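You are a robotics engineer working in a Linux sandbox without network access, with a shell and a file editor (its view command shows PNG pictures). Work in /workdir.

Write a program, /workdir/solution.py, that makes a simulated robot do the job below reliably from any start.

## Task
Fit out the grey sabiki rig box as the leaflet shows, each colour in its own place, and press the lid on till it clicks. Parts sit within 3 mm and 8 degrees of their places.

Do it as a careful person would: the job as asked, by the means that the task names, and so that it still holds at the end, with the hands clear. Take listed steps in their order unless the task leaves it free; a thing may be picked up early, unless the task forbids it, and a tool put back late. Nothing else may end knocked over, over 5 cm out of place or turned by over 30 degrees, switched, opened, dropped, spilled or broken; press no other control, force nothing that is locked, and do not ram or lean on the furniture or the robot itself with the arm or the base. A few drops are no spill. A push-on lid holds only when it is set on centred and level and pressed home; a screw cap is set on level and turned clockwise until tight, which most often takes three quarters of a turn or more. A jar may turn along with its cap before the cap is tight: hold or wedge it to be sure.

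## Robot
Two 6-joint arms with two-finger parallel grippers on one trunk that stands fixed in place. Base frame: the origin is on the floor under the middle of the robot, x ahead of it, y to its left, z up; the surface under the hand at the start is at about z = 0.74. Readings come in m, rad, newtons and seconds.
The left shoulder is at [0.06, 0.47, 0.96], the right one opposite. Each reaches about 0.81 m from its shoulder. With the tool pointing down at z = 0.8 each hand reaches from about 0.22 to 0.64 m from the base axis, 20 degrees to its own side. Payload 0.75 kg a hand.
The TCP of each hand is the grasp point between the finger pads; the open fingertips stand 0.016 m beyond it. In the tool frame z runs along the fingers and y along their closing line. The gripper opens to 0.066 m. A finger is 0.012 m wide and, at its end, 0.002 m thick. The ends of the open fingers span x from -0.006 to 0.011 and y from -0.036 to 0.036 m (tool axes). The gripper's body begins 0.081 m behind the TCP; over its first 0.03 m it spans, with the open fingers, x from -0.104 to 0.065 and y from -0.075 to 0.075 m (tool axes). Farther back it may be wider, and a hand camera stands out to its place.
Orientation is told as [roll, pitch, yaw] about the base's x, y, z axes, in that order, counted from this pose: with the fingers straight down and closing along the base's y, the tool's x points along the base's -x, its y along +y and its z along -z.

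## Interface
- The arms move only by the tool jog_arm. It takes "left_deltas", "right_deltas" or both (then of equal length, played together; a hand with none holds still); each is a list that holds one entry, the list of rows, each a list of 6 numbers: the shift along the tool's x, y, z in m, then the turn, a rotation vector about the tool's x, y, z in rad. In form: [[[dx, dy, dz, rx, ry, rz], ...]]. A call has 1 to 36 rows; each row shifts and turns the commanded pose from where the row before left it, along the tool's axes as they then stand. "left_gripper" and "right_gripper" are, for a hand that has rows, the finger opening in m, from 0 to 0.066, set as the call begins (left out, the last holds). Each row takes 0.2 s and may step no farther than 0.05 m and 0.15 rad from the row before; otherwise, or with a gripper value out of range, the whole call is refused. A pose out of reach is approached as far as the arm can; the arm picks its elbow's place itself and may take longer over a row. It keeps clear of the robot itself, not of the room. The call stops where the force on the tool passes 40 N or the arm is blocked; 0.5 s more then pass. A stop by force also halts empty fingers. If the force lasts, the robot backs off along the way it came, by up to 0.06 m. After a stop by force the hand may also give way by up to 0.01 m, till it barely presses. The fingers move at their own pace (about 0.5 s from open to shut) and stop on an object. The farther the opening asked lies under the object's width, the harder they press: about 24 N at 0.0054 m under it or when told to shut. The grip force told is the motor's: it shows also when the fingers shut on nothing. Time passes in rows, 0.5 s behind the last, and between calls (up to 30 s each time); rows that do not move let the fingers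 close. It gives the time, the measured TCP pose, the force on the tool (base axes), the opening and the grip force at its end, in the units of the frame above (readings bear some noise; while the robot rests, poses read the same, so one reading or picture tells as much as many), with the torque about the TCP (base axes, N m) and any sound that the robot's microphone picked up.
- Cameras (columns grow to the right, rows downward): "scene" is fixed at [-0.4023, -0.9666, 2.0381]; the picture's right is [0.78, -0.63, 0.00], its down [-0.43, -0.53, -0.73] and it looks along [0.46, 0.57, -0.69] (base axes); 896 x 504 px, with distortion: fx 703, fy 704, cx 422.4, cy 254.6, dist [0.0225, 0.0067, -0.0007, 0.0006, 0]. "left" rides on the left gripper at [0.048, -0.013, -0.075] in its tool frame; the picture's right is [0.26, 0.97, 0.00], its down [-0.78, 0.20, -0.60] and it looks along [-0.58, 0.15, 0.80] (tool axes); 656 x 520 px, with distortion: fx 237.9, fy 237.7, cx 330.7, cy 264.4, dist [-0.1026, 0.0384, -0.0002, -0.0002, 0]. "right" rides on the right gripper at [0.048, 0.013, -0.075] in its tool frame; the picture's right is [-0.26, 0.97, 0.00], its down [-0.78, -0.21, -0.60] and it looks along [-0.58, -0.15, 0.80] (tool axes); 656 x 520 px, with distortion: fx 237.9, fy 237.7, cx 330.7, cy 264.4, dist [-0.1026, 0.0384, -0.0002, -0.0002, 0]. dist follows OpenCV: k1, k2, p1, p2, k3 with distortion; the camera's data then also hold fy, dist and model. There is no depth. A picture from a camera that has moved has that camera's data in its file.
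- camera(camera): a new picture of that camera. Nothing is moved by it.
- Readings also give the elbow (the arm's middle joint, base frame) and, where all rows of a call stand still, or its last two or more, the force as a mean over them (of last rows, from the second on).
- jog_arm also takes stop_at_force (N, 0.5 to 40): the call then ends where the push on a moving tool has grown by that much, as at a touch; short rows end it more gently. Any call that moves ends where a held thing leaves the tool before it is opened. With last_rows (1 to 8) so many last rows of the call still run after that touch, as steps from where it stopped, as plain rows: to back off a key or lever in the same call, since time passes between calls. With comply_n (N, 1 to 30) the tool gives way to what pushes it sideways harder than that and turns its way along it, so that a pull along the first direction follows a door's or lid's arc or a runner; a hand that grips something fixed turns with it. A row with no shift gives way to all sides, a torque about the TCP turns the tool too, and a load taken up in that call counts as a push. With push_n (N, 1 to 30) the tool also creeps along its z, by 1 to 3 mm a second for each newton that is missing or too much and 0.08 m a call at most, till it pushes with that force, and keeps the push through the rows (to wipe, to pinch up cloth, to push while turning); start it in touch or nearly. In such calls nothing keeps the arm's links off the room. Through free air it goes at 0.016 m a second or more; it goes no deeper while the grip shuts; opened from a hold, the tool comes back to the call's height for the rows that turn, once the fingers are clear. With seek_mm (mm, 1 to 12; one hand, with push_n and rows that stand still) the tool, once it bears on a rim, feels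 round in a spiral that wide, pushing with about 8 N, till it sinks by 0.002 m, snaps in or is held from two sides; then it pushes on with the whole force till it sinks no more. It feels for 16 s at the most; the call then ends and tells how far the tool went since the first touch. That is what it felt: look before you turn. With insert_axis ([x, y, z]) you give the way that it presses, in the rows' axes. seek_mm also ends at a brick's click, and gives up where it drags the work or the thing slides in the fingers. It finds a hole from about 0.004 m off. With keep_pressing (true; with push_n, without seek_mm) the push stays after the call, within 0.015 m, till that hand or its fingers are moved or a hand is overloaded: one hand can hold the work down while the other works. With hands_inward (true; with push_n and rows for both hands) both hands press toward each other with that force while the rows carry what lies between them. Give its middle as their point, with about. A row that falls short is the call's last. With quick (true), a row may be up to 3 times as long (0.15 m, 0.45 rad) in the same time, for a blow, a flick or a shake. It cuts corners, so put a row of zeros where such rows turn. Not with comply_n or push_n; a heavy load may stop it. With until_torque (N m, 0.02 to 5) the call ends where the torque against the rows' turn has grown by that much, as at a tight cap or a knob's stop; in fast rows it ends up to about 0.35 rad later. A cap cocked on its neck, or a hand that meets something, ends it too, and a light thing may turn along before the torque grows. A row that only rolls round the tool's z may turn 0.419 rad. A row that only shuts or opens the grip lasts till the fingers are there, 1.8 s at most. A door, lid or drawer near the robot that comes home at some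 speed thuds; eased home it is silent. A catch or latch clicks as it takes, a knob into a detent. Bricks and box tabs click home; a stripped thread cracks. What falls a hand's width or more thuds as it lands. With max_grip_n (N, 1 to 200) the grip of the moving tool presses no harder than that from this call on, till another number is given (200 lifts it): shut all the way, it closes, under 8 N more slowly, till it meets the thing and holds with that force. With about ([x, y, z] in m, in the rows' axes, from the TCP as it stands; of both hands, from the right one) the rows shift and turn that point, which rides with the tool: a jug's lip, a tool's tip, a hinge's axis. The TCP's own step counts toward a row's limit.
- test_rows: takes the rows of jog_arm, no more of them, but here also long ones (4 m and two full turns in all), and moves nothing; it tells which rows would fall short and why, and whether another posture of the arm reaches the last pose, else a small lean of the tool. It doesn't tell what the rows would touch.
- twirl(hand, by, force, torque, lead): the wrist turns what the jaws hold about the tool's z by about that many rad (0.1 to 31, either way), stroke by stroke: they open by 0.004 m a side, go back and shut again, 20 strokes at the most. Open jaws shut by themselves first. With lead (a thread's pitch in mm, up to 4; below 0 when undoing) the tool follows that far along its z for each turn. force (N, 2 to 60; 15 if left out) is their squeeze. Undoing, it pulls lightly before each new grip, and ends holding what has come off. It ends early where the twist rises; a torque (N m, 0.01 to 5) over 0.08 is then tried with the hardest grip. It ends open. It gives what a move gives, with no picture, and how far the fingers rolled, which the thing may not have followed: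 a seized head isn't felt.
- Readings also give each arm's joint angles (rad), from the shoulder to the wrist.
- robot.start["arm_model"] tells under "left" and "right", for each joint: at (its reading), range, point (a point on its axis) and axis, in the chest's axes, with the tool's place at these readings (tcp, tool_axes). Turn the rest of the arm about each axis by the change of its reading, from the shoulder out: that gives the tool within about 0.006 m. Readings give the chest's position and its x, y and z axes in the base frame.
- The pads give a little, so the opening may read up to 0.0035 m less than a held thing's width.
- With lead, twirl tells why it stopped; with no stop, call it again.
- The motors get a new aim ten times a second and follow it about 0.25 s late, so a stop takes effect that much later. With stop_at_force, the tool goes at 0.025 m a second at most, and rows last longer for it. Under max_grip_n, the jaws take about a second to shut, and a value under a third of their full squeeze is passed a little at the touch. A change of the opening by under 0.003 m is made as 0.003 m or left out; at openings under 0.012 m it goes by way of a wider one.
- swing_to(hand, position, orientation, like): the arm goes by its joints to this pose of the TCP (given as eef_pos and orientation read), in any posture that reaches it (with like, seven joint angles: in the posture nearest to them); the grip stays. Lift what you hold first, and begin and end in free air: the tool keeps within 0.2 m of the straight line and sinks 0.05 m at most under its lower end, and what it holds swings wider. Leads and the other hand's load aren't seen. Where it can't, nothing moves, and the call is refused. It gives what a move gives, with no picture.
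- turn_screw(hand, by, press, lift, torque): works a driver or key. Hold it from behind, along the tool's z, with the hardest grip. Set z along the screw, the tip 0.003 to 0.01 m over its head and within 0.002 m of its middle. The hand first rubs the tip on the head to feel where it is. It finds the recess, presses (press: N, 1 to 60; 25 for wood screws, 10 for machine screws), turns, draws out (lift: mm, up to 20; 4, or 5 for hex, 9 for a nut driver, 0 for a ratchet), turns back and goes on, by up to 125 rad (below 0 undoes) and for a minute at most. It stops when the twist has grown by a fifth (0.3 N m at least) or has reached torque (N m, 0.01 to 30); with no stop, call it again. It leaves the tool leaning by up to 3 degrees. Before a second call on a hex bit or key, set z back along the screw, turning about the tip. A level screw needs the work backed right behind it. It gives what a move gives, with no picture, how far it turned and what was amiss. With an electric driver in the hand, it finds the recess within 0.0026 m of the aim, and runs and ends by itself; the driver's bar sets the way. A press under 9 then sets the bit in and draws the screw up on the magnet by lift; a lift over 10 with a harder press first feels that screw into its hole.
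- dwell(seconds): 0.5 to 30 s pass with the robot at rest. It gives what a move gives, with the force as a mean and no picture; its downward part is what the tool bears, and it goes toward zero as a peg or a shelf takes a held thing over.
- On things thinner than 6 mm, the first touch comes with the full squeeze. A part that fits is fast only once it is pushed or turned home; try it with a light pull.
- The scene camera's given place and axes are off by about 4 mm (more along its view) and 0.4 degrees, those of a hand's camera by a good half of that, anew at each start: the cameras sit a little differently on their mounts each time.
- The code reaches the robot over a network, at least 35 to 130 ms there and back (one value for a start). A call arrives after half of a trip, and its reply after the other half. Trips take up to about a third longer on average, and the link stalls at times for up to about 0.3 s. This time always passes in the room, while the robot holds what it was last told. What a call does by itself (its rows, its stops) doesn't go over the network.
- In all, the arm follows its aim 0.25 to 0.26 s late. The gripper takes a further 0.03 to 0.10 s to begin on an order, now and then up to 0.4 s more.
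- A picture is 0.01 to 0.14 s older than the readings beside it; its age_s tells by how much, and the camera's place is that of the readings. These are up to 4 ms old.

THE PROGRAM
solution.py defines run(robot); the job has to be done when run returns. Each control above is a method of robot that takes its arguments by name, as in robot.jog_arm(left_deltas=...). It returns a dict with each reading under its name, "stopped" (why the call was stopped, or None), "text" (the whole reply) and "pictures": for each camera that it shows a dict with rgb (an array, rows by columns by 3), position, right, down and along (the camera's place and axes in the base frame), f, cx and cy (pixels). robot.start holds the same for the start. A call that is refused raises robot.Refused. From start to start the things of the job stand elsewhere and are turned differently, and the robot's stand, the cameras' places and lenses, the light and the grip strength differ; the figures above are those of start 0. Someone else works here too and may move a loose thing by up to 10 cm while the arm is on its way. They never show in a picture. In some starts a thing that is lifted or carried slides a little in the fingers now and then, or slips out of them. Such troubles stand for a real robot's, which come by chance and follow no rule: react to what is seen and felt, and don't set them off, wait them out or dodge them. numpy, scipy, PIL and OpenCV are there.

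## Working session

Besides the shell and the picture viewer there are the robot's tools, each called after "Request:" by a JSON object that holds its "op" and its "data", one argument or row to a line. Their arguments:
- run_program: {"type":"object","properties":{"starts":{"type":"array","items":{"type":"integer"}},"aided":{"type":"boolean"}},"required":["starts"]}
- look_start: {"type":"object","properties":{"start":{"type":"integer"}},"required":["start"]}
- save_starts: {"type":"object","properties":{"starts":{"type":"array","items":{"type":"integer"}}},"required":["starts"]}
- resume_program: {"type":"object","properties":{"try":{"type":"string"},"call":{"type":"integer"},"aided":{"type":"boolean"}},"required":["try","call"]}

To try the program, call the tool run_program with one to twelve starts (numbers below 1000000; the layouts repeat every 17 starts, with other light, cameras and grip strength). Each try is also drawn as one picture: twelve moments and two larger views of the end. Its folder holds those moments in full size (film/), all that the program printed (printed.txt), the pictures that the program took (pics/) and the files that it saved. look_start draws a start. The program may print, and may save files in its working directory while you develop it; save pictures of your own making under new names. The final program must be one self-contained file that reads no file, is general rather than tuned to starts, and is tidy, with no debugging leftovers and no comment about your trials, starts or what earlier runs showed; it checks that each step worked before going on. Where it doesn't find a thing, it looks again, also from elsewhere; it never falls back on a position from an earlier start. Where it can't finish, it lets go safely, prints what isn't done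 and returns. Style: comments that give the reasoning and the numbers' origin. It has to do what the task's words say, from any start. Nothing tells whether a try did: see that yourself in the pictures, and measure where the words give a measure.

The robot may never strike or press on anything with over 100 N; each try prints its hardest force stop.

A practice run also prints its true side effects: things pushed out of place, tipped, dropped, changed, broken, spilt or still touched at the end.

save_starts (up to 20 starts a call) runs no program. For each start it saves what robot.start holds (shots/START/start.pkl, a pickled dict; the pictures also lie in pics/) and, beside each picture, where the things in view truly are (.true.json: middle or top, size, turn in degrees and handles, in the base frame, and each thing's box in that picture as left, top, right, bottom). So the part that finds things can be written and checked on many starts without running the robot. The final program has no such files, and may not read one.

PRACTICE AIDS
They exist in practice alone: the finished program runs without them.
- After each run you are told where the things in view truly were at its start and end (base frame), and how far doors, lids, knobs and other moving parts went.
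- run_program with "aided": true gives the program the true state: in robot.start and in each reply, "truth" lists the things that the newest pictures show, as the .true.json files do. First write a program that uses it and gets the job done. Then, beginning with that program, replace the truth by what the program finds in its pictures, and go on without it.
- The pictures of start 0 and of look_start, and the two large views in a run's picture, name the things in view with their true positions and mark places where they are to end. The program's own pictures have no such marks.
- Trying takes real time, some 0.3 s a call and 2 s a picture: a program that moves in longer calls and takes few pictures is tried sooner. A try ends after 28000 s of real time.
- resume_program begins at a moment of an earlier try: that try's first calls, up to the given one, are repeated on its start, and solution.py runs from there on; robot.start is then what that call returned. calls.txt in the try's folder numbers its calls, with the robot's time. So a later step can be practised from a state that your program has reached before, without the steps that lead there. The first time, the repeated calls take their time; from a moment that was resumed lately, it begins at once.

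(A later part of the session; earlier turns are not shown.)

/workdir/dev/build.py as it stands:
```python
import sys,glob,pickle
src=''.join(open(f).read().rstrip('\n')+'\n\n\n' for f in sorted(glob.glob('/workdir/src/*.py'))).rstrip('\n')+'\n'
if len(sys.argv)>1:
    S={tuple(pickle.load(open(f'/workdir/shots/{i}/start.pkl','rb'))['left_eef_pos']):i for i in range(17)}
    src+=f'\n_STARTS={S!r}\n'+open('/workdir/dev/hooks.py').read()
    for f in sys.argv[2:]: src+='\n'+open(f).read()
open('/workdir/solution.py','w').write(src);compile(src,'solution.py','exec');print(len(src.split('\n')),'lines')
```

```bash
cd /workdir && cat src/80_bench.py; cat dev/e6.py
```

```text
# ------------------------------------------------------------------ the bench

class Bench:
    """What is known of the table and the arms, and the looks and trips that it takes to keep that up."""

    # Spots whose views from 220 mm overlap and together cover the board and the table around it.
    LOOKOUTS = ((-100, 200), (-140, 10), (-130, -230), (100, -170), (100, 40), (110, 250), (0, -380), (-60, 380))

    def __init__(self, robot):
        self.robot, self.kit = robot, Body(kit_shape())
        self.parts = [part for group in leaflet_steps() for part in group]
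        self.arms = [Arm(robot, side) for side in ("right", "left")]
        self.fixtures, self.ground = [self.kit], None
        self.working = None     # the arm that is out over the board

    def standing(self, *but):
        but += tuple(arm.load.part for arm in self.arms if arm.load)
        return [part for part in self.parts if part.pose is not None and part not in but]

    def around(self, *but):
        return self.fixtures + self.standing(*but)

    def terrain(self, *but):
        return Terrain(self.standing(*but), self.ground)

    def clicked(self, part):
        return part.snaps and any(arm.clicked for arm in self.arms)

    # -- getting ready

    def picture(self, camera):
        return View(self.robot.camera(camera=camera)["pictures"][camera])

    def fit_mount(self, arm):
        """Find where the camera sits on the hand from the outline of the fingers, wide open and nearly shut."""
        cov = spread(2.2, 0.2)      # the makers' figures
        for opening in (20, WIDE_OPEN):
            arm.set_fingers(opening)
            view = self.picture(arm.side)
            view.pose = arm.mount
            match = fit_camera(view, arm.fingers(np.eye(4)), [], arm.mount, cov)
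            if match.score > 0.4:
                arm.mount, cov = match.pose, match.cov

    def get_ready(self):
        view = View(self.robot.start["pictures"]["scene"])
        for arm in self.arms:
            arm.swing(arm.parked)
        kit_in_base = locate_kit(view, self.kit)
        if kit_in_base is None:
            view = self.picture("scene")
            kit_in_base = locate_kit(view, self.kit)
        if kit_in_base is None:
            raise Setback("the box is not to be seen")
        easel = locate_easel(view, self.kit)
        self.fixtures += [easel] if easel else []
        self.ground = Terrain(self.fixtures)
        for arm in self.arms:
            self.fit_mount(arm)
            arm.calibration = Calibration(arm.links, kit_in_base, arm.q)

    # -- looking

    def look(self, arm):
        """A picture of the hand's camera, placed by the kit in it. The arm's calibration learns from it."""
        view = self.picture(arm.side)
        # The first match is searched for widely, and all later ones build on it. So it has to be a good one.
        doubts, toll, least = ((0, 0.1, 0.4), 0.08, 0.3) if arm.calibration.learnt else ((0.5, 1, 1, 1.5, 1.5), 0, 0.42)
        trials = []
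        for doubt in doubts:
            calibration = copy.copy(arm.calibration)
            calibration.loosen(doubt)
            tool = calibration.tool(arm.q)
            view.pose = tool @ arm.mount
            match = fit_camera(view, [self.kit], self.around()[1:], tool, calibration.spread(arm.q), arm.carried(tool))
            trials.append((match.score - toll * len(trials), match, calibration))
            if match.score > 0.5:
                break
        _, match, calibration = max(trials, key=lambda trial: trial[0])
        if match.score > least:
            calibration.learn(arm.q, match)
            arm.calibration = calibration
            arm.q = calibration.joints(match.pose)      # finer than the joints read
        view.pose, view.hand = arm.tool @ arm.mount, arm.carried(arm.tool)
        return view

    def see(self, view, part, *guesses):
        """Bring a part's pose up to date. Returns whether it shows.

        A guess is a height over the last pose, a spread in place and in bearing, and a footing.
        A later guess has to earn its place by a clearly better match.
        """
        best, bar, others, last = None, part.least_score, self.around(part), part.pose
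        for height, shift, yaw, footing in guesses:
            match = fit_at_rest(view, part, raised(last, height), others, shift, yaw, footing)
            if match.score > bar and match.count >= 12:
                best, bar = match, match.score + 0.08
                part.pose, part.footing = match.pose, footing
            bar = max(bar, part.least_score + 0.1)
            if bar > 0.8:
                break
        return best is not None

    def see_load(self, arm, view, margin):
        """Bring the pose of the part in the fingers up to date. A slip has to match better by the margin.

        One camera can hardly tell how far a small part is. But the pads leave it free only in their own plane,
        so the likely slips are tried one by one: along the fingers, downward, round the pads, and any of these.
        """
        tool, load = arm.tool, arm.load
        down = unit(-tool[2, :3] * [1, 0, 1])
        slips = [(far * way, (0.5, 0.3, 2.5), 2) for way in [Z] + [down] * bool(down[2] < 0.97) for far in (-4, 4, 10)]
        slips += [(0 * Z, (0.8, 0.3, 1.5), 12), (6 * down, (0.8, 0.3, 3), 12), (4 * down, (4, 0.4, 5), 10)]
        rocking = min(1.2, 0.6 / load.part.shape.radius / DEG)      # a grip that holds lets no end move far
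        trials = [(load.seat, (0.5, 0.3, 0.6), rocking)] + [(pose(slip) @ load.gripped, *rest) for slip, *rest in slips]
        bar = load.part.least_score
        for number, (where, shift, angle) in enumerate(trials):
            body = Body(load.part.shape, tool @ where)
            cov = spread(shift, (0.7, angle, 0.7), tool, body.pose[:3, 3] - carry(tool, PAD))
            match = fit_body(view, body, self.around(), cov, arm.fingers(tool))
            found = inverse(tool) @ match.pose
            between_pads = number == 0 or abs(carry(found @ inverse(load.gripped), PAD)[1]) < 1.5
            if match.score > bar and match.count >= 12 and between_pads:
                load.pose, load.seat = found, found if number else load.seat
                bar = match.score + (0.04 if number else margin)
            if bar > 0.8:
                break
        view.hand = arm.carried(tool)

    # -- trips

    def travel(self, arm, goal, opening=None):
        """Go up, across above everything, and down to a pose of the tool."""
        if self.working not in (None, arm):
            self.park()
        self.working = arm
        if not arm.aim_known:
            self.check(arm, arm.shift(raised(arm.tool, max(150 - arm.tool[2, 3], 0))))
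            arm.swing(arm.q)
        points = np.vstack([BODY_POINTS, finger_points(max(arm.gap, opening or 0), 0), arm.load_points()])
        start, end, terrain = arm.tool, raised(goal, arm.DROP), self.terrain()
        q_from, q_to = arm.calibration.joints(np.array([start, end]))
        distance = np.linalg.norm((end - start)[:2, 3])
        # The bearing goes the way of the joints, so that the wrist never meets its stops.
        shares = np.r_[0, eased(int(max(distance / (18 if arm.load else 32), np.abs(q_to - q_from).max() / 0.11)) + 2)]
        path = np.array([pose(start[:3, 3] + share * (end - start)[:3, 3],
                              arm.calibration.tool(q_from + share * (q_to - q_from))[:3, :3]) for share in shares])
        path[:, 2, 3] = min(start[2, 3], end[2, 3])
        path[0], path[-1] = start, end
        lifts = (8 - terrain.room(path, points, 9)).clip(0)
        if distance > 25 and arm.load and all(part.pose is not None for part in self.parts):
            # A part is carried low, as it would bounce and roll away if it fell from high up.
            lifts[:-1] = (12 - terrain.room(path[:-1], points, 10)).clip(0)
        elif distance > 25:
            lifts = np.maximum(lifts, [TRAVEL_Z - carry(tool, points)[:, 2].min() for tool in path])
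        heights = path[:, 2, 3] + lifts
        # One crest and no dips, since the arm cuts corners.
        heights = np.minimum(np.maximum.accumulate(heights), np.maximum.accumulate(heights[::-1])[::-1])
        path[:, 2, 3] = np.maximum(heights, np.maximum(np.r_[heights[1:], 0], np.r_[0, heights[:-1]]))
        # A part is drawn out of its holder slowly.
        drawn = raised(start, min(path[0, 2, 3] - start[2, 3], 18))
        rise = line(start, drawn, 4) + line(drawn, path[0], 12) if arm.load else line(start, path[0], 12)
        self.check(arm, arm.land(goal, rise + list(path), opening=opening))

    def check(self, arm, stopped):
        """Raise a setback if a move did not run to its end or the load has gone."""
        if arm.load and (arm.gap < 0.4 * arm.load.gap or "left the tool" in (stopped or "")):
            part, here, arm.load = arm.load.part, arm.tool @ arm.load.pose, None
            part.ambiguous = True
            if np.linalg.norm((here - part.pose)[:2, 3]) > 10:      # else it has most likely fallen back where it was
                part.pose = here
                part.lose()
            raise Setback("it slipped out of the fingers")
        if stopped:
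            raise Setback(stopped)

    def park(self):
        arm = self.working
        if arm is not None:
            self.travel(arm, arm.calibration.tool(arm.parked))
            self.working = None

    def look_at(self, spot, distance, arm=None):
        """A view with the spot in the upper part of the picture, which the fingers leave free; None if out of reach."""
        own_side = self.arms[int(spot[1] > 20)]
        for arm in [arm] if arm else [self.working or own_side, own_side] if abs(spot[1]) < 100 else [own_side]:
            for lean in range(0, 50, 5):
                tool = pose((*spot[:2], 0), rotation(-lean * DEG * Y) @ TOOL_DOWN)
                tool = tool @ pose(-arm.mount[:3, 3] * [1, 1, 0] - distance * Z)
                if posture_cost(arm, tool[None])[0] < 0.15 and tool[0, 3] < 20:     # no farther out, for the easel's sake
                    self.travel(arm, tool, WIDE_OPEN)
                    return self.look(arm)
        return None

    def first_look(self, arm, spots):
        """Look from high up till the arm knows where it is."""
        for spot in spots:
            view = self.look_at(spot, 220, arm)
            if arm.calibration.learnt:
                return view
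        raise Setback(f"the {arm.side} hand's camera does not make out the kit")

    # -- finding

    def sort_winders(self, view, winders):
        """Tell which winder stands where in their stand, by the colours of their flanges."""
        tints = Tints(view, self.around())
        pixels = np.stack(np.meshgrid(*(np.arange(0, size, 2) for size in view.size)), -1).reshape(-1, 2)
        _, colour, owner = cast(winders + self.fixtures + view.hand, view.eye, view.rays(pixels))
        flanges = [pixels[(owner == i) & (unit(colour) @ unit(winder.colour) > 0.999)] for i, winder in enumerate(winders)]
        if min(map(len, flanges)) < 10:
            raise Setback("the winders' stand is not to be seen")
        votes = np.array([[lookup(like, flange).mean() for flange in flanges]
                          for like in (tints.like(winder.colour) for winder in winders)])
        for winder, slot in zip(winders, linear_sum_assignment(-np.log(votes + 1e-9))[1]):
            winder.pose = winder.homes[slot].pose

    def sight(self, parts, views):
        """Search the views for these parts, till all are found for sure; else the best sighting counts."""
        sightings = {part: Sighting() for part in parts}
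        for view in filter(None, views):
            for part in parts:
                if sightings[part].score < Sighting.SURE:
                    others = self.around(part, *(other for other in parts if sightings[other].score < Sighting.SURE))
                    best = search(view, part, others, Terrain(others[len(self.fixtures):], self.ground), sightings[part])
                    sightings[part], part.pose, part.footing, part.ambiguous = best, best.pose, best.footing, True
            if all(sighting.score >= Sighting.SURE for sighting in sightings.values()):
                break

    def reconsider(self, view, part):
        """From afar, a part that stands may look like one that lies. So a close view is searched afresh."""
        hunch = Sighting(part.pose, part.footing, 0)
        best = search(view, part, self.around(part), self.terrain(part), hunch, hunch)
        part.pose, part.footing = best.pose, best.footing
        part.ambiguous = abs(best.pose[2, 3] - hunch.pose[2, 3]) > 3

    def views_around(self, where):
        """Close views of a spot from the left, the front and the right."""
        spots = where[:3, 3] * [1, 1, 0] + [(-25, 70, 0), (-85, 0, 0), (-25, -70, 0)]
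        return list(filter(None, (self.look_at(spot, 125) for spot in spots)))

    def examine(self, part, hunch, suspects=(), views=None):
        """The sighting that views from several sides make of a hunch."""
        views = views or self.views_around(hunch.pose)
        if len(views) < 2:
            return hunch
        return Locator(views, part, self.around(part), self.terrain(part)).best(hunch, suspects)

    def find(self, part, view=None):
        """Look for a part around where it last was, then all over the table. Returns whether it shows."""
        def hunches():
            views = self.views_around(part.last)
            near = Sighting(score=Sighting.FAINT)
            for each in filter(None, [view] + views):
                near = search(each, part, self.around(), self.terrain(), near, known=examined)
            if near.pose is not None:
                yield near, views if np.linalg.norm((near.pose - part.last)[:2, 3]) < 25 else None
            yield Sighting(part.last, PERCHED, 0), views        # too far tipped, maybe, for the search to know it
            for spot in sorted(self.LOOKOUTS, key=lambda spot: np.linalg.norm(spot - part.last[:2, 3])):
                wide = self.look_at(spot, 220)
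                far = wide and search(wide, part, self.around(), self.terrain(), Sighting(score=Sighting.FAINT), known=examined)
                if far and far.pose is not None:
                    yield far, None

        part.lose()
        best, examined = Sighting(), []
        for hunch, views in hunches():
            found = self.examine(part, hunch, views=views)
            examined.append(hunch.pose[:3, 3])
            if found.score > best.score and found.edges > part.least_score:
                best = found
            if best.score > Sighting.SURE - 0.1:        # a match in three views is worth more than in one
                break
        part.pose, part.footing, part.ambiguous = best.pose, best.footing, False
        return part.pose is not None

    def survey(self):
        """Get a first idea of where everything is. Each part is looked at again before it is taken."""
        right, left = self.arms
        winders = [part for part in self.parts if len(part.homes) > 1]
        for part in self.parts:
            if part.homes:
                part.pose = part.homes[winders.index(part) if part in winders else 0].pose
        views = [self.first_look(left, ((-100, 200), (-80, 60), (-130, 130)))]
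        self.sort_winders(self.look_at((STAND_X, 250), 130) or views[0], winders)
        views.insert(0, self.first_look(right, ((-140, 10), (-60, -60), (-130, -130))))
        # The lid comes first, as it hides the most.
        loose = sorted((part for part in self.parts if not part.homes), key=lambda part: -part.shape.radius)
        self.sight(loose, itertools.chain(views, (self.look_at(spot, 220) for spot in self.LOOKOUTS[2:])))
# practice only: open the fingers during a carry, to rehearse the recovery
_RNG=np.random.default_rng(int(_tm.time()))
_send3=Arm.send
def _truth(name):
    name={'16':'thickest','14':'thick','12':'thin','10':'thinnest'}[name[:2]]+' pencil sinker' if ' mm ' in name else name.replace(' winder',' rig winder')
    t=_ST['truth'].get(name)
    return 'no truth' if not t else 'TRUE %s at %s tilt %s yaw %s'%(name,(1000*np.array(t['centre'])-_ST['origin']).round(1),t.get('tilt'),t.get('yaw'))
def _send4(s,aims,opening=None,**o):
    if s.load and _ST.get('drop') is s.load.part and len(aims)>16 and any(f.name=='hover' for f in _tb.extract_stack()):
        _ST['drop']=None;k=int(_RNG.integers(7,len(aims)-6));gap=s.gap
        r=_send3(s,aims[:k],opening,**o)
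        if r: return r
        _send3(s,aims[k:k+3],gap+6);_send3(s,[s.aim]*3,0);s.lose_aim()
        log('DROP',s.load.part.name,'row',k,'of',len(aims),'from',(s.tool@s.load.pose)[:3,3].round())
        s.robot.camera(camera='scene');log(_truth(s.load.part.name))
        return 'the held thing left the tool'
    return _send3(s,aims,opening,**o)
Arm.send=_send4
def experiment(robot):
    b=Bench(robot);b.get_ready();b.survey()
    names=['sinker rack']+list(_RNG.choice(['16 mm sinker','14 mm sinker','12 mm sinker','10 mm sinker'],2,replace=False))+['snap carton']
    for p in b.parts:
        if p.name not in names: continue
        _ST['drop']=p
        ok=fit(b,p);_ST['drop']=None
        try: empty_hands(b)
        except Setback: pass
        robot.camera(camera='scene');log('RESULT',p.name,ok,_truth(p.name))
        if not ok and p.name=='sinker rack': break
    b.park()
```

```bash
cd /workdir && cat src/70_find.py; cat dev/tfind.py | head -60
```

```text
# ------------------------------------------------------------------ finding things

def locate_kit(view, kit):
    """The kit's pose in the base frame from the scene camera, or None. The view is left in kit axes."""
    # It lies within the arms' reach on the table, whose top is at 740 mm, and faces the robot.
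    seeds = [pose((450, y, 740 - TABLE_Z), rotation(Z * yaw * DEG)) for y in (0, -90, 90) for yaw in range(-30, 31, 10)]
    view.pose = view.told
    best = max((align(view, [Body(kit.shape, seed)], [], seed, spread((60, 60, 5), (0.3, 0.3, 4))) for seed in seeds),
               key=lambda match: match.score)
    view.pose = inverse(best.pose) @ view.told
    if fit_camera(view, [kit], [], np.eye(4), spread(6, 0.5)).score < 0.25:
        return None
    return view.told @ inverse(view.pose)


def locate_easel(view, kit):
    """The leaflet's easel, which stands somewhere behind the board, or None."""
    best = max((fit_body(view, Body(EASEL, pose((165, y, TABLE_Z + 1))), [kit], spread((25, 40, 0.5), (0.1, 0.3, 6)))
                for y in (-120, -40, 40, 120)), key=lambda match: match.score)
    return Body(EASEL, best.pose) if best.score > 0.35 else None


WARM = (np.log(np.add(BOARD, DARK)) - np.log(np.add(BOARD, DARK)).mean()).astype(np.float32)       # the board's tint


class Tints:
    """Tells how much the pixels of a view look like a colour, in the light that the kit is seen in."""

    PITCH = 4       # px between the rays that sample the known bodies

    def __init__(self, view, bodies):
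        columns, rows = (np.arange((self.PITCH - 1) / 2, size, self.PITCH) for size in view.size)
        pixels = np.stack(np.meshgrid(columns, rows), -1).reshape(-1, 2)
        _, colour, owner = cast(bodies + view.hand, view.eye, view.rays(pixels))
        board = (colour == BOARD).all(1)
        self.gain = np.median(view.colours(pixels[board]) / BOARD, 0) if board.sum() > 30 else np.ones(3)
        self.logs = np.log(cv2.GaussianBlur(view.rgb, (0, 0), 0.7) + DARK)

        def as_picture(values):
            return cv2.resize(values.reshape(len(rows), len(columns), -1).astype(np.float32), tuple(view.size))

        # Nothing is to be looked for on the fingers, or on the leaflet with its pictures of the parts.
        hidden = np.array([body.shape is EASEL for body in bodies] + [True] * len(view.hand) + [False])[owner]
        self.free = 1 - cv2.dilate(as_picture(hidden), np.ones((7, 7)))
        self.known = as_picture(colour)
        self.explained = cv2.dilate(self.like(self.known), np.ones((5, 5)))

    def like(self, colour, mirror=0.0):
        """From 0 to 1 for each pixel. The colour may have taken on the board's tint by the share 'mirror'."""
        wanted = np.log(np.minimum(self.gain * colour, 255) + DARK).astype(np.float32)
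        ratio = self.logs - wanted
        shade = ratio.mean(-1)
        tint = ratio - shade[..., None]
        tint -= (tint @ WARM / (WARM @ WARM)).clip(0, mirror)[..., None] * WARM
        tint = (tint ** 2).sum(-1)
        # Shadows and side faces are darker by up to half; strong colours vary the most in their tint.
        width = 0.04 + 0.25 * wanted.std(-1)
        return (1 + tint / width ** 2 + ((shade + 0.25) / 0.5) ** 2) ** -3 * self.free

    def odds(self, colour):
        """From 0 to 1, how much better the colour (None for holes) accounts for each pixel than the known bodies do."""
        if colour is None:
            return self.pits()
        like = self.like(colour, mirror=float(np.ptp(colour) < 20))     # lead and white plastic reflect the board
        # In the grey box, a darker or lighter grey may be mere light and shade.
        kin = cv2.dilate((unit(self.known) @ unit(colour) > 0.998).astype(np.float32), np.ones((5, 5))) * (max(colour) < 150)
        return (like / (like + np.maximum(self.explained, 3 * like * kin) + 0.01)).astype(np.float32)

    def pits(self):
        """From 0 to 1, how much each pixel lies in a small dark patch that the known bodies do not account for."""
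        seen, known = (cv2.morphologyEx(logs.mean(-1), cv2.MORPH_BLACKHAT, np.ones((31, 31))).clip(0, 0.5) / 0.5
                       for logs in (self.logs, np.log(self.known + DARK)))
        return 0.7 * seen * (1 - 0.7 * cv2.dilate(known, np.ones((5, 5)))) * self.free      # weaker evidence than a colour


def resting(body, shift, yaw, footing):
    """The covariance of a body at rest. One camera hardly tells its distance or how it is tipped; its footing does."""
    lean, height = footing
    reach = np.abs(body.shape.corners @ body.pose[:2, :3].T).max(0)     # a long body cannot tip without one end rising
    return spread((shift, shift, height), (*np.minimum(lean, 3 * height / reach[::-1] / DEG), yaw))


def fit_at_rest(view, part, where, others, shift, yaw, footing):
    body = Body(part.shape, where)
    return fit_body(view, body, others, resting(body, shift, yaw, footing), view.hand)


def outline_scores(view, odds, corners):
    """How well outlines, each given by a set of corners, enclose a patch of high odds."""
    pixels = view.pixels(corners)
    ways = np.array([level(angle)[:2] for angle in range(0, 360, 30)])
    rim = np.take_along_axis(pixels, (pixels @ ways.T).argmax(1)[..., None], 1)
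    rim = np.concatenate([rim, (rim + np.roll(rim, 1, 1)) / 2], 1)
    middle = rim.mean(1, keepdims=True)
    inside = np.mean([lookup(odds, middle + share * (rim - middle)).mean(1) for share in (0.85, 0.7, 0.4)], 0)
    outside = lookup(odds, middle + 1.15 * (rim - middle) + 2 * unit(rim - middle)).mean(1)
    return (inside - 0.5 * outside) * (view.shows(rim).mean(1) > 0.7)


def patch_scores(view, odds, patches, poses):
    return np.mean([outline_scores(view, odds, patch @ np.swapaxes(poses[:, :3, :3], 1, 2) + poses[:, None, :3, 3])
                    for patch in patches], 0)


def guesses(view, part, rest, odds, patches, terrain, grid):
    """Scores and poses of the part at rest, at any point of the grid, whose patches best match the odds."""
    middle = carry(rest, patches[len(patches) // 2].mean(0))
    rest = pose(-middle * [1, 1, 0]) @ rest         # so that it spins about that patch
    if np.median(np.ptp(patches[0], axis=0)) > 25:
        grid = grid[(grid % 6 < 3).all(1)]          # for a large patch, fewer spots go farther
    spots = np.c_[grid, terrain.under(grid, 5)]
    pixels = view.pixels(spots + middle * Z)
    in_view = view.shows(pixels) & (unit(spots - view.eye) @ view.pose[:3, 2] > 0.4) & (spots[:, 2] < 60)
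    blobs = cv2.GaussianBlur(odds, (0, 0), 4) - 0.7 * cv2.blur(odds, (45, 45))
    blobs -= 0.6 * cv2.dilate(blobs, np.ones((21, 21)))      # so that one bright streak does not take all the spots
    spots = spots[np.argsort(np.where(in_view, -lookup(blobs, pixels), 9))[:300]]
    turns = np.array(part.distinct(spins(Z, 48 if part.shape.radius > 40 else 24) @ rest))
    poses = products(np.array([pose(spot) for spot in spots]), turns)
    poses = poses[terrain.room(poses, part.shape.points[::len(part.shape.points) // 40], 0) > -5]
    if not len(poses):
        return
    scores = patch_scores(view, odds, patches, poses)
    scores -= 0.2 * (poses[:, 2, 3] - rest[2, 3] > FLOOR_Z + 1)         # few things come to rest on top of others
    least = max(0.15, 0.6 * scores.max())
    for _ in range(5):
        if scores.max() > least:
            best = poses[scores.argmax()]
            yield scores.max(), best
            scores[np.linalg.norm(poses[:, :3, 3] - best[:3, 3], axis=1) < max(10, part.shape.radius / 2.5)] = 0


def label_vote(view, part, where):
    """From -1 to 1, how well the side that faces the camera shows the part's label the right way round."""
    for face, label in part.labels:
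        if unit(carry(inverse(where @ face), view.eye))[2] > 0.2:
            up, right = np.meshgrid(*(np.arange(-size / 4 - 3.5, size / 4 + 3.5, 0.5) for size in label.shape), indexing="ij")
            points = carry(where @ face, np.stack([right, -up, 0 * up], -1))
            patch = view.colours(view.pixels(points)).mean(-1)
            return float(cv2.matchTemplate(patch, label, cv2.TM_CCOEFF_NORMED).max())
    return 0.0


def read_label(view, part):
    """Turn the part's pose to a look-alike whose label shows clearly better."""
    votes = [(label_vote(view, part, alike), alike) for alike in part.look_alikes(part.pose)]
    vote, alike = max(votes, key=lambda entry: entry[0])
    if vote > max(0.6, votes[0][0] + 0.08):
        part.pose = alike


def tell_apart(view, part, others, where, footing):
    """The best match among the poses in which the part would fill about the same space."""
    matches = [fit_at_rest(view, part, alike, others, 1.5, 2, footing) for alike in part.look_alikes(where)]
    return max(matches, key=lambda m: m.count * (m.score - 0.3 + 0.5 * label_vote(view, part, m.pose)))


def all_guesses(view, part, terrain, tints, hunch):
    """Scores, poses and footings: in the part's berths and at rest anywhere else, or only at and around a hunch."""
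    rests = []
    for rest in part.rests:
        if not any(np.abs((np.abs(rest[2, :3]) - np.abs(other[2, :3])) @ part.half) < 2 for other in rests):
            rests.append(rest)
    berths = [berth.pose for berth in part.relays] + [part.place] * (part.host is None or part.host.pose is not None)
    berths = [(where, SLOTTED) for where in berths if terrain.under(where[:3, 3], 0) < where[2, 3] + 12 * (part.host is not None)]
    grid = np.mgrid[-260:260:3, -480:480:3].reshape(2, -1).T
    if hunch:
        berths = [(hunch.pose, hunch.footing)]
        grid = grid[np.linalg.norm(grid - hunch.pose[:2, 3], axis=1) < 15 + part.shape.radius]
    for colour, patches in part.keys:
        odds = tints.odds(colour)
        for where, footing in berths:
            score = patch_scores(view, odds, patches, where[None])[0]
            # An upright white plate takes on the colour of what is around it, so its edges have to do.
            if hunch or score > 0.1 or score and np.array_equal(colour, WHITE):
                yield max(score, 0.1), where, footing
        for rest in rests:
            for score, where in guesses(view, part, rest, odds, patches, terrain, grid):
                yield score, where, LEVEL if where[2, 3] - rest[2, 3] < 1 else PERCHED


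class Sighting:
    """A part that was searched for, scored by the sum of the shares of its edges and its colour that show."""

    SURE, LIKELY, FAINT = 1.1, 0.7, 0.6

    def __init__(self, where=None, footing=None, score=LIKELY, edges=0.0):
        self.pose, self.footing, self.score, self.edges = where, footing, score, edges


def count_near(spots, where):
    return sum(np.linalg.norm(where[:3, 3] - spot_at) < 12 for spot_at in spots)


def search(view, part, others, terrain, best, hunch=None, known=None):
    """The better of the given sighting and the part's best match in the view.

    With a list of known spots, any other that is worth a closer look will do, though few of the edges match.
    """
    least = part.least_score if known is None else 0.2
    for outline, where, footing in all_guesses(view, part, terrain, Tints(view, others), hunch):
        match = fit_at_rest(view, part, where, others, 3, 8, footing)
        promising = match.score > least - 0.15 and match.score + outline > best.score - 0.3
        if promising and not count_near(known or (), match.pose):
            match = tell_apart(view, part, others, match.pose, footing)
            # The few edges of a part that would be mostly hidden are easily matched by chance.
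            bare = len(Edges(view, [Body(part.shape, match.pose)], [])) + 1
            score = match.score + outline - max(0.6 - match.count / bare, 0) - 0.25 * count_near(part.mirages, match.pose)
            if match.score > least and match.count >= (12 if footing == SLOTTED else 20) and score > best.score:
                best = Sighting(match.pose, footing, score, match.score)
        if best.score > Sighting.SURE + 0.2 and not hunch:
            break
    return best


def shaken(poses, copies, shift, angle):
    """Each pose, and copies of it that are shifted and turned at random by about so many mm and degrees."""
    steps = RANDOM.normal(size=(len(poses), copies, 6)) * np.repeat([shift, angle * DEG], 3)
    steps[:, 0] = 0
    result, steps = np.repeat(poses, copies, 0), steps.reshape(-1, 6)
    result[:, :3, 3] += steps[:, :3]
    result[:, :3, :3] = Rotation.from_rotvec(steps[:, 3:]).as_matrix() @ result[:, :3, :3]
    return result


class Locator:
    """Finds a part near a hunch, however it is tipped, in views from several sides."""

    def __init__(self, views, part, others, terrain):
        self.views, self.part, self.others, self.terrain = views, part, others, terrain
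        tints = [Tints(view, others) for view in views]
        self.odds = [[each.odds(colour) for each in tints] for colour, _ in part.keys]
        self.points = part.shape.points[::len(part.shape.points) // 120 + 1]

    def outlines(self, poses):
        """For each of the part's keys, how well the poses enclose it."""
        return np.array([np.mean([patch_scores(view, odds, patches, poses) for view, odds in zip(self.views, maps)], 0)
                         for (_, patches), maps in zip(self.part.keys, self.odds)])

    def unreal(self, poses):
        """By how many mm, beyond 1.5, the poses lie inside something or hang in the air."""
        sunk = -self.terrain.room(poses, self.points * (1 - 1.5 / self.part.half), 0)
        return np.maximum(sunk, self.terrain.room(poses, self.points, 1.5) - 1.5).clip(0)

    def tipped_poses(self, seeds):
        """Poses that touch the terrain are shaken and sifted by their outline, till three unlike ones are left."""
        def sifted(poses):
            return poses[np.argsort(0.03 * self.unreal(poses) - self.outlines(poses).mean(0))]

        poses = np.concatenate([shaken(seeds, 4000 // len(seeds), *sizes) for sizes in ((10, 15), (10, 90), (25, 40))])
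        poses[:, 2, 3] -= self.terrain.room(poses, self.points, 0)
        for shift in (5, 3, 2, 1.2):
            poses = shaken(sifted(poses)[:120], 16, shift, 1.5 * shift / self.part.shape.radius / DEG)
        found = []
        for where in sifted(poses)[:400]:
            if len(found) < 3 and all(np.greater(self.part.error(where, other), (6, 20)).any() for other in found):
                found.append(where)
        return found

    def judge(self, where, footing, berthed):
        """The merit and the sighting of a pose after a fit of its edges. In a berth it may lie below the terrain."""
        part, body = self.part, Body(self.part.shape, where)
        match = fit_in_stereo(self.views, body, self.others, spread(3, 8) if footing == PERCHED else resting(body, 2, 3, footing))
        merit = match.score + 0.5 * np.mean([label_vote(view, part, match.pose) for view in self.views])
        # The more freedom a pose has, the better it matches by chance; and few things come down on their heads.
        merit -= 0.1 * (footing == PERCHED) - 0.05 * min(part.righted(match.pose)[2, 2], 0)
        merit -= 0 if berthed else 0.02 * self.unreal(match.pose[None])[0]
        score = match.score + self.outlines(match.pose[None]).max() - 0.25 * count_near(part.mirages, match.pose)
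        where = part.righted(match.pose) if footing == PERCHED else match.pose
        return merit * min(match.count / 100, 1), Sighting(where, footing, score, match.score)

    def best(self, hunch, suspects):
        alikes, berthed = np.array(self.part.look_alikes(hunch.pose)), hunch.footing == SLOTTED
        results = [self.judge(where, hunch.footing, berthed) for where in alikes]
        results += [self.judge(where, PERCHED, berthed) for where in suspects]
        results += [self.judge(alike, PERCHED, False) for where in self.tipped_poses(alikes)
                    for alike in self.part.look_alikes(where)]
        merits = np.array([merit for merit, _ in results])
        merits[0] += 0.04       # the hunch stands unless it is clearly beaten
        return results[merits.argmax()][1]
# true and false scores of the search in the recorded survey views: tfind.py key run:start ...
import sys;ARGS=sys.argv[1:];sys.argv=['x']
exec(open('/workdir/dev/show.py').read())
def true_pose(p,st):
    if p.name=='lid': return pose((-25,-255,23)) if st%17!=14 else pose((-126,-279,23),rotation(Z*np.pi/2))
    t={t['name']:t for t in truth(st%17)}[p.name];R=rotation(Z*(t['yaw']+90)*DEG)
    if t['tilt']>45: R=rotation(Z*t['yaw']*DEG)@rotation(X*np.pi/2)
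    return p.righted(pose(np.array(t['centre'])*1000-origin(st),R))
def survey_views(run,st):
    V=views(f'/workdir/runs/{run}_start{st}')
    first=min([int(l.split()[0]) for l in open(f'/workdir/runs/{run}_start{st}/log.txt') if ' pick ' in l])
    for n in V:
        if n<=first and V[n]['score']>0.42:
            v=make(V[n]);last=make(V[max(m for m in V if m<=first)])
            for p,q in zip(v.parts,last.parts): p.pose=q.pose if p.homes else true_pose(p,st)
            yield n,v
if __name__=='__main__' and ARGS:
  for a in ARGS[1:]:
    run,st=a.split(':');st=int(st)
    for n,v in survey_views(run,st):
        for p in v.parts:
            if p.homes or ARGS[0] not in p.name: continue
            T=p.pose;others=v.fix+[q for q in v.parts if q is not p and (q.homes or q.name=='lid')]
            ter=Terrain(others);ti=Tints(v,others);vis=len(Edges(v,[p],others,shun=v.hand));out=[]
            for outline,where,footing in all_guesses(v,p,ter,ti,None):
                m=fit_at_rest(v,p,where,others,3,8,footing)
                d=np.linalg.norm(m.pose[:3,3]-T[:3,3])
                if m.score+outline>0.6 or d<5: out.append('%s%.2f+%.2f/%d'%('T' if d<5 else 'f',outline,m.score,m.count))
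            s=search(v,p,others,ter,Sighting())
            if out or vis>60: print(st,n,p.name[:6],'vis',vis,' '.join(out),'=>',s.pose is not None and '%.2f %s'%(s.score,'OK' if np.linalg.norm(s.pose[:3,3]-T[:3,3])<5 else 'FALSE'),flush=True)
```

```bash
cd /workdir && rm -rf tmp/src_020 && cp -r src tmp/src_020 && python3 dev/build.py dev
```

```text
2470 lines
```

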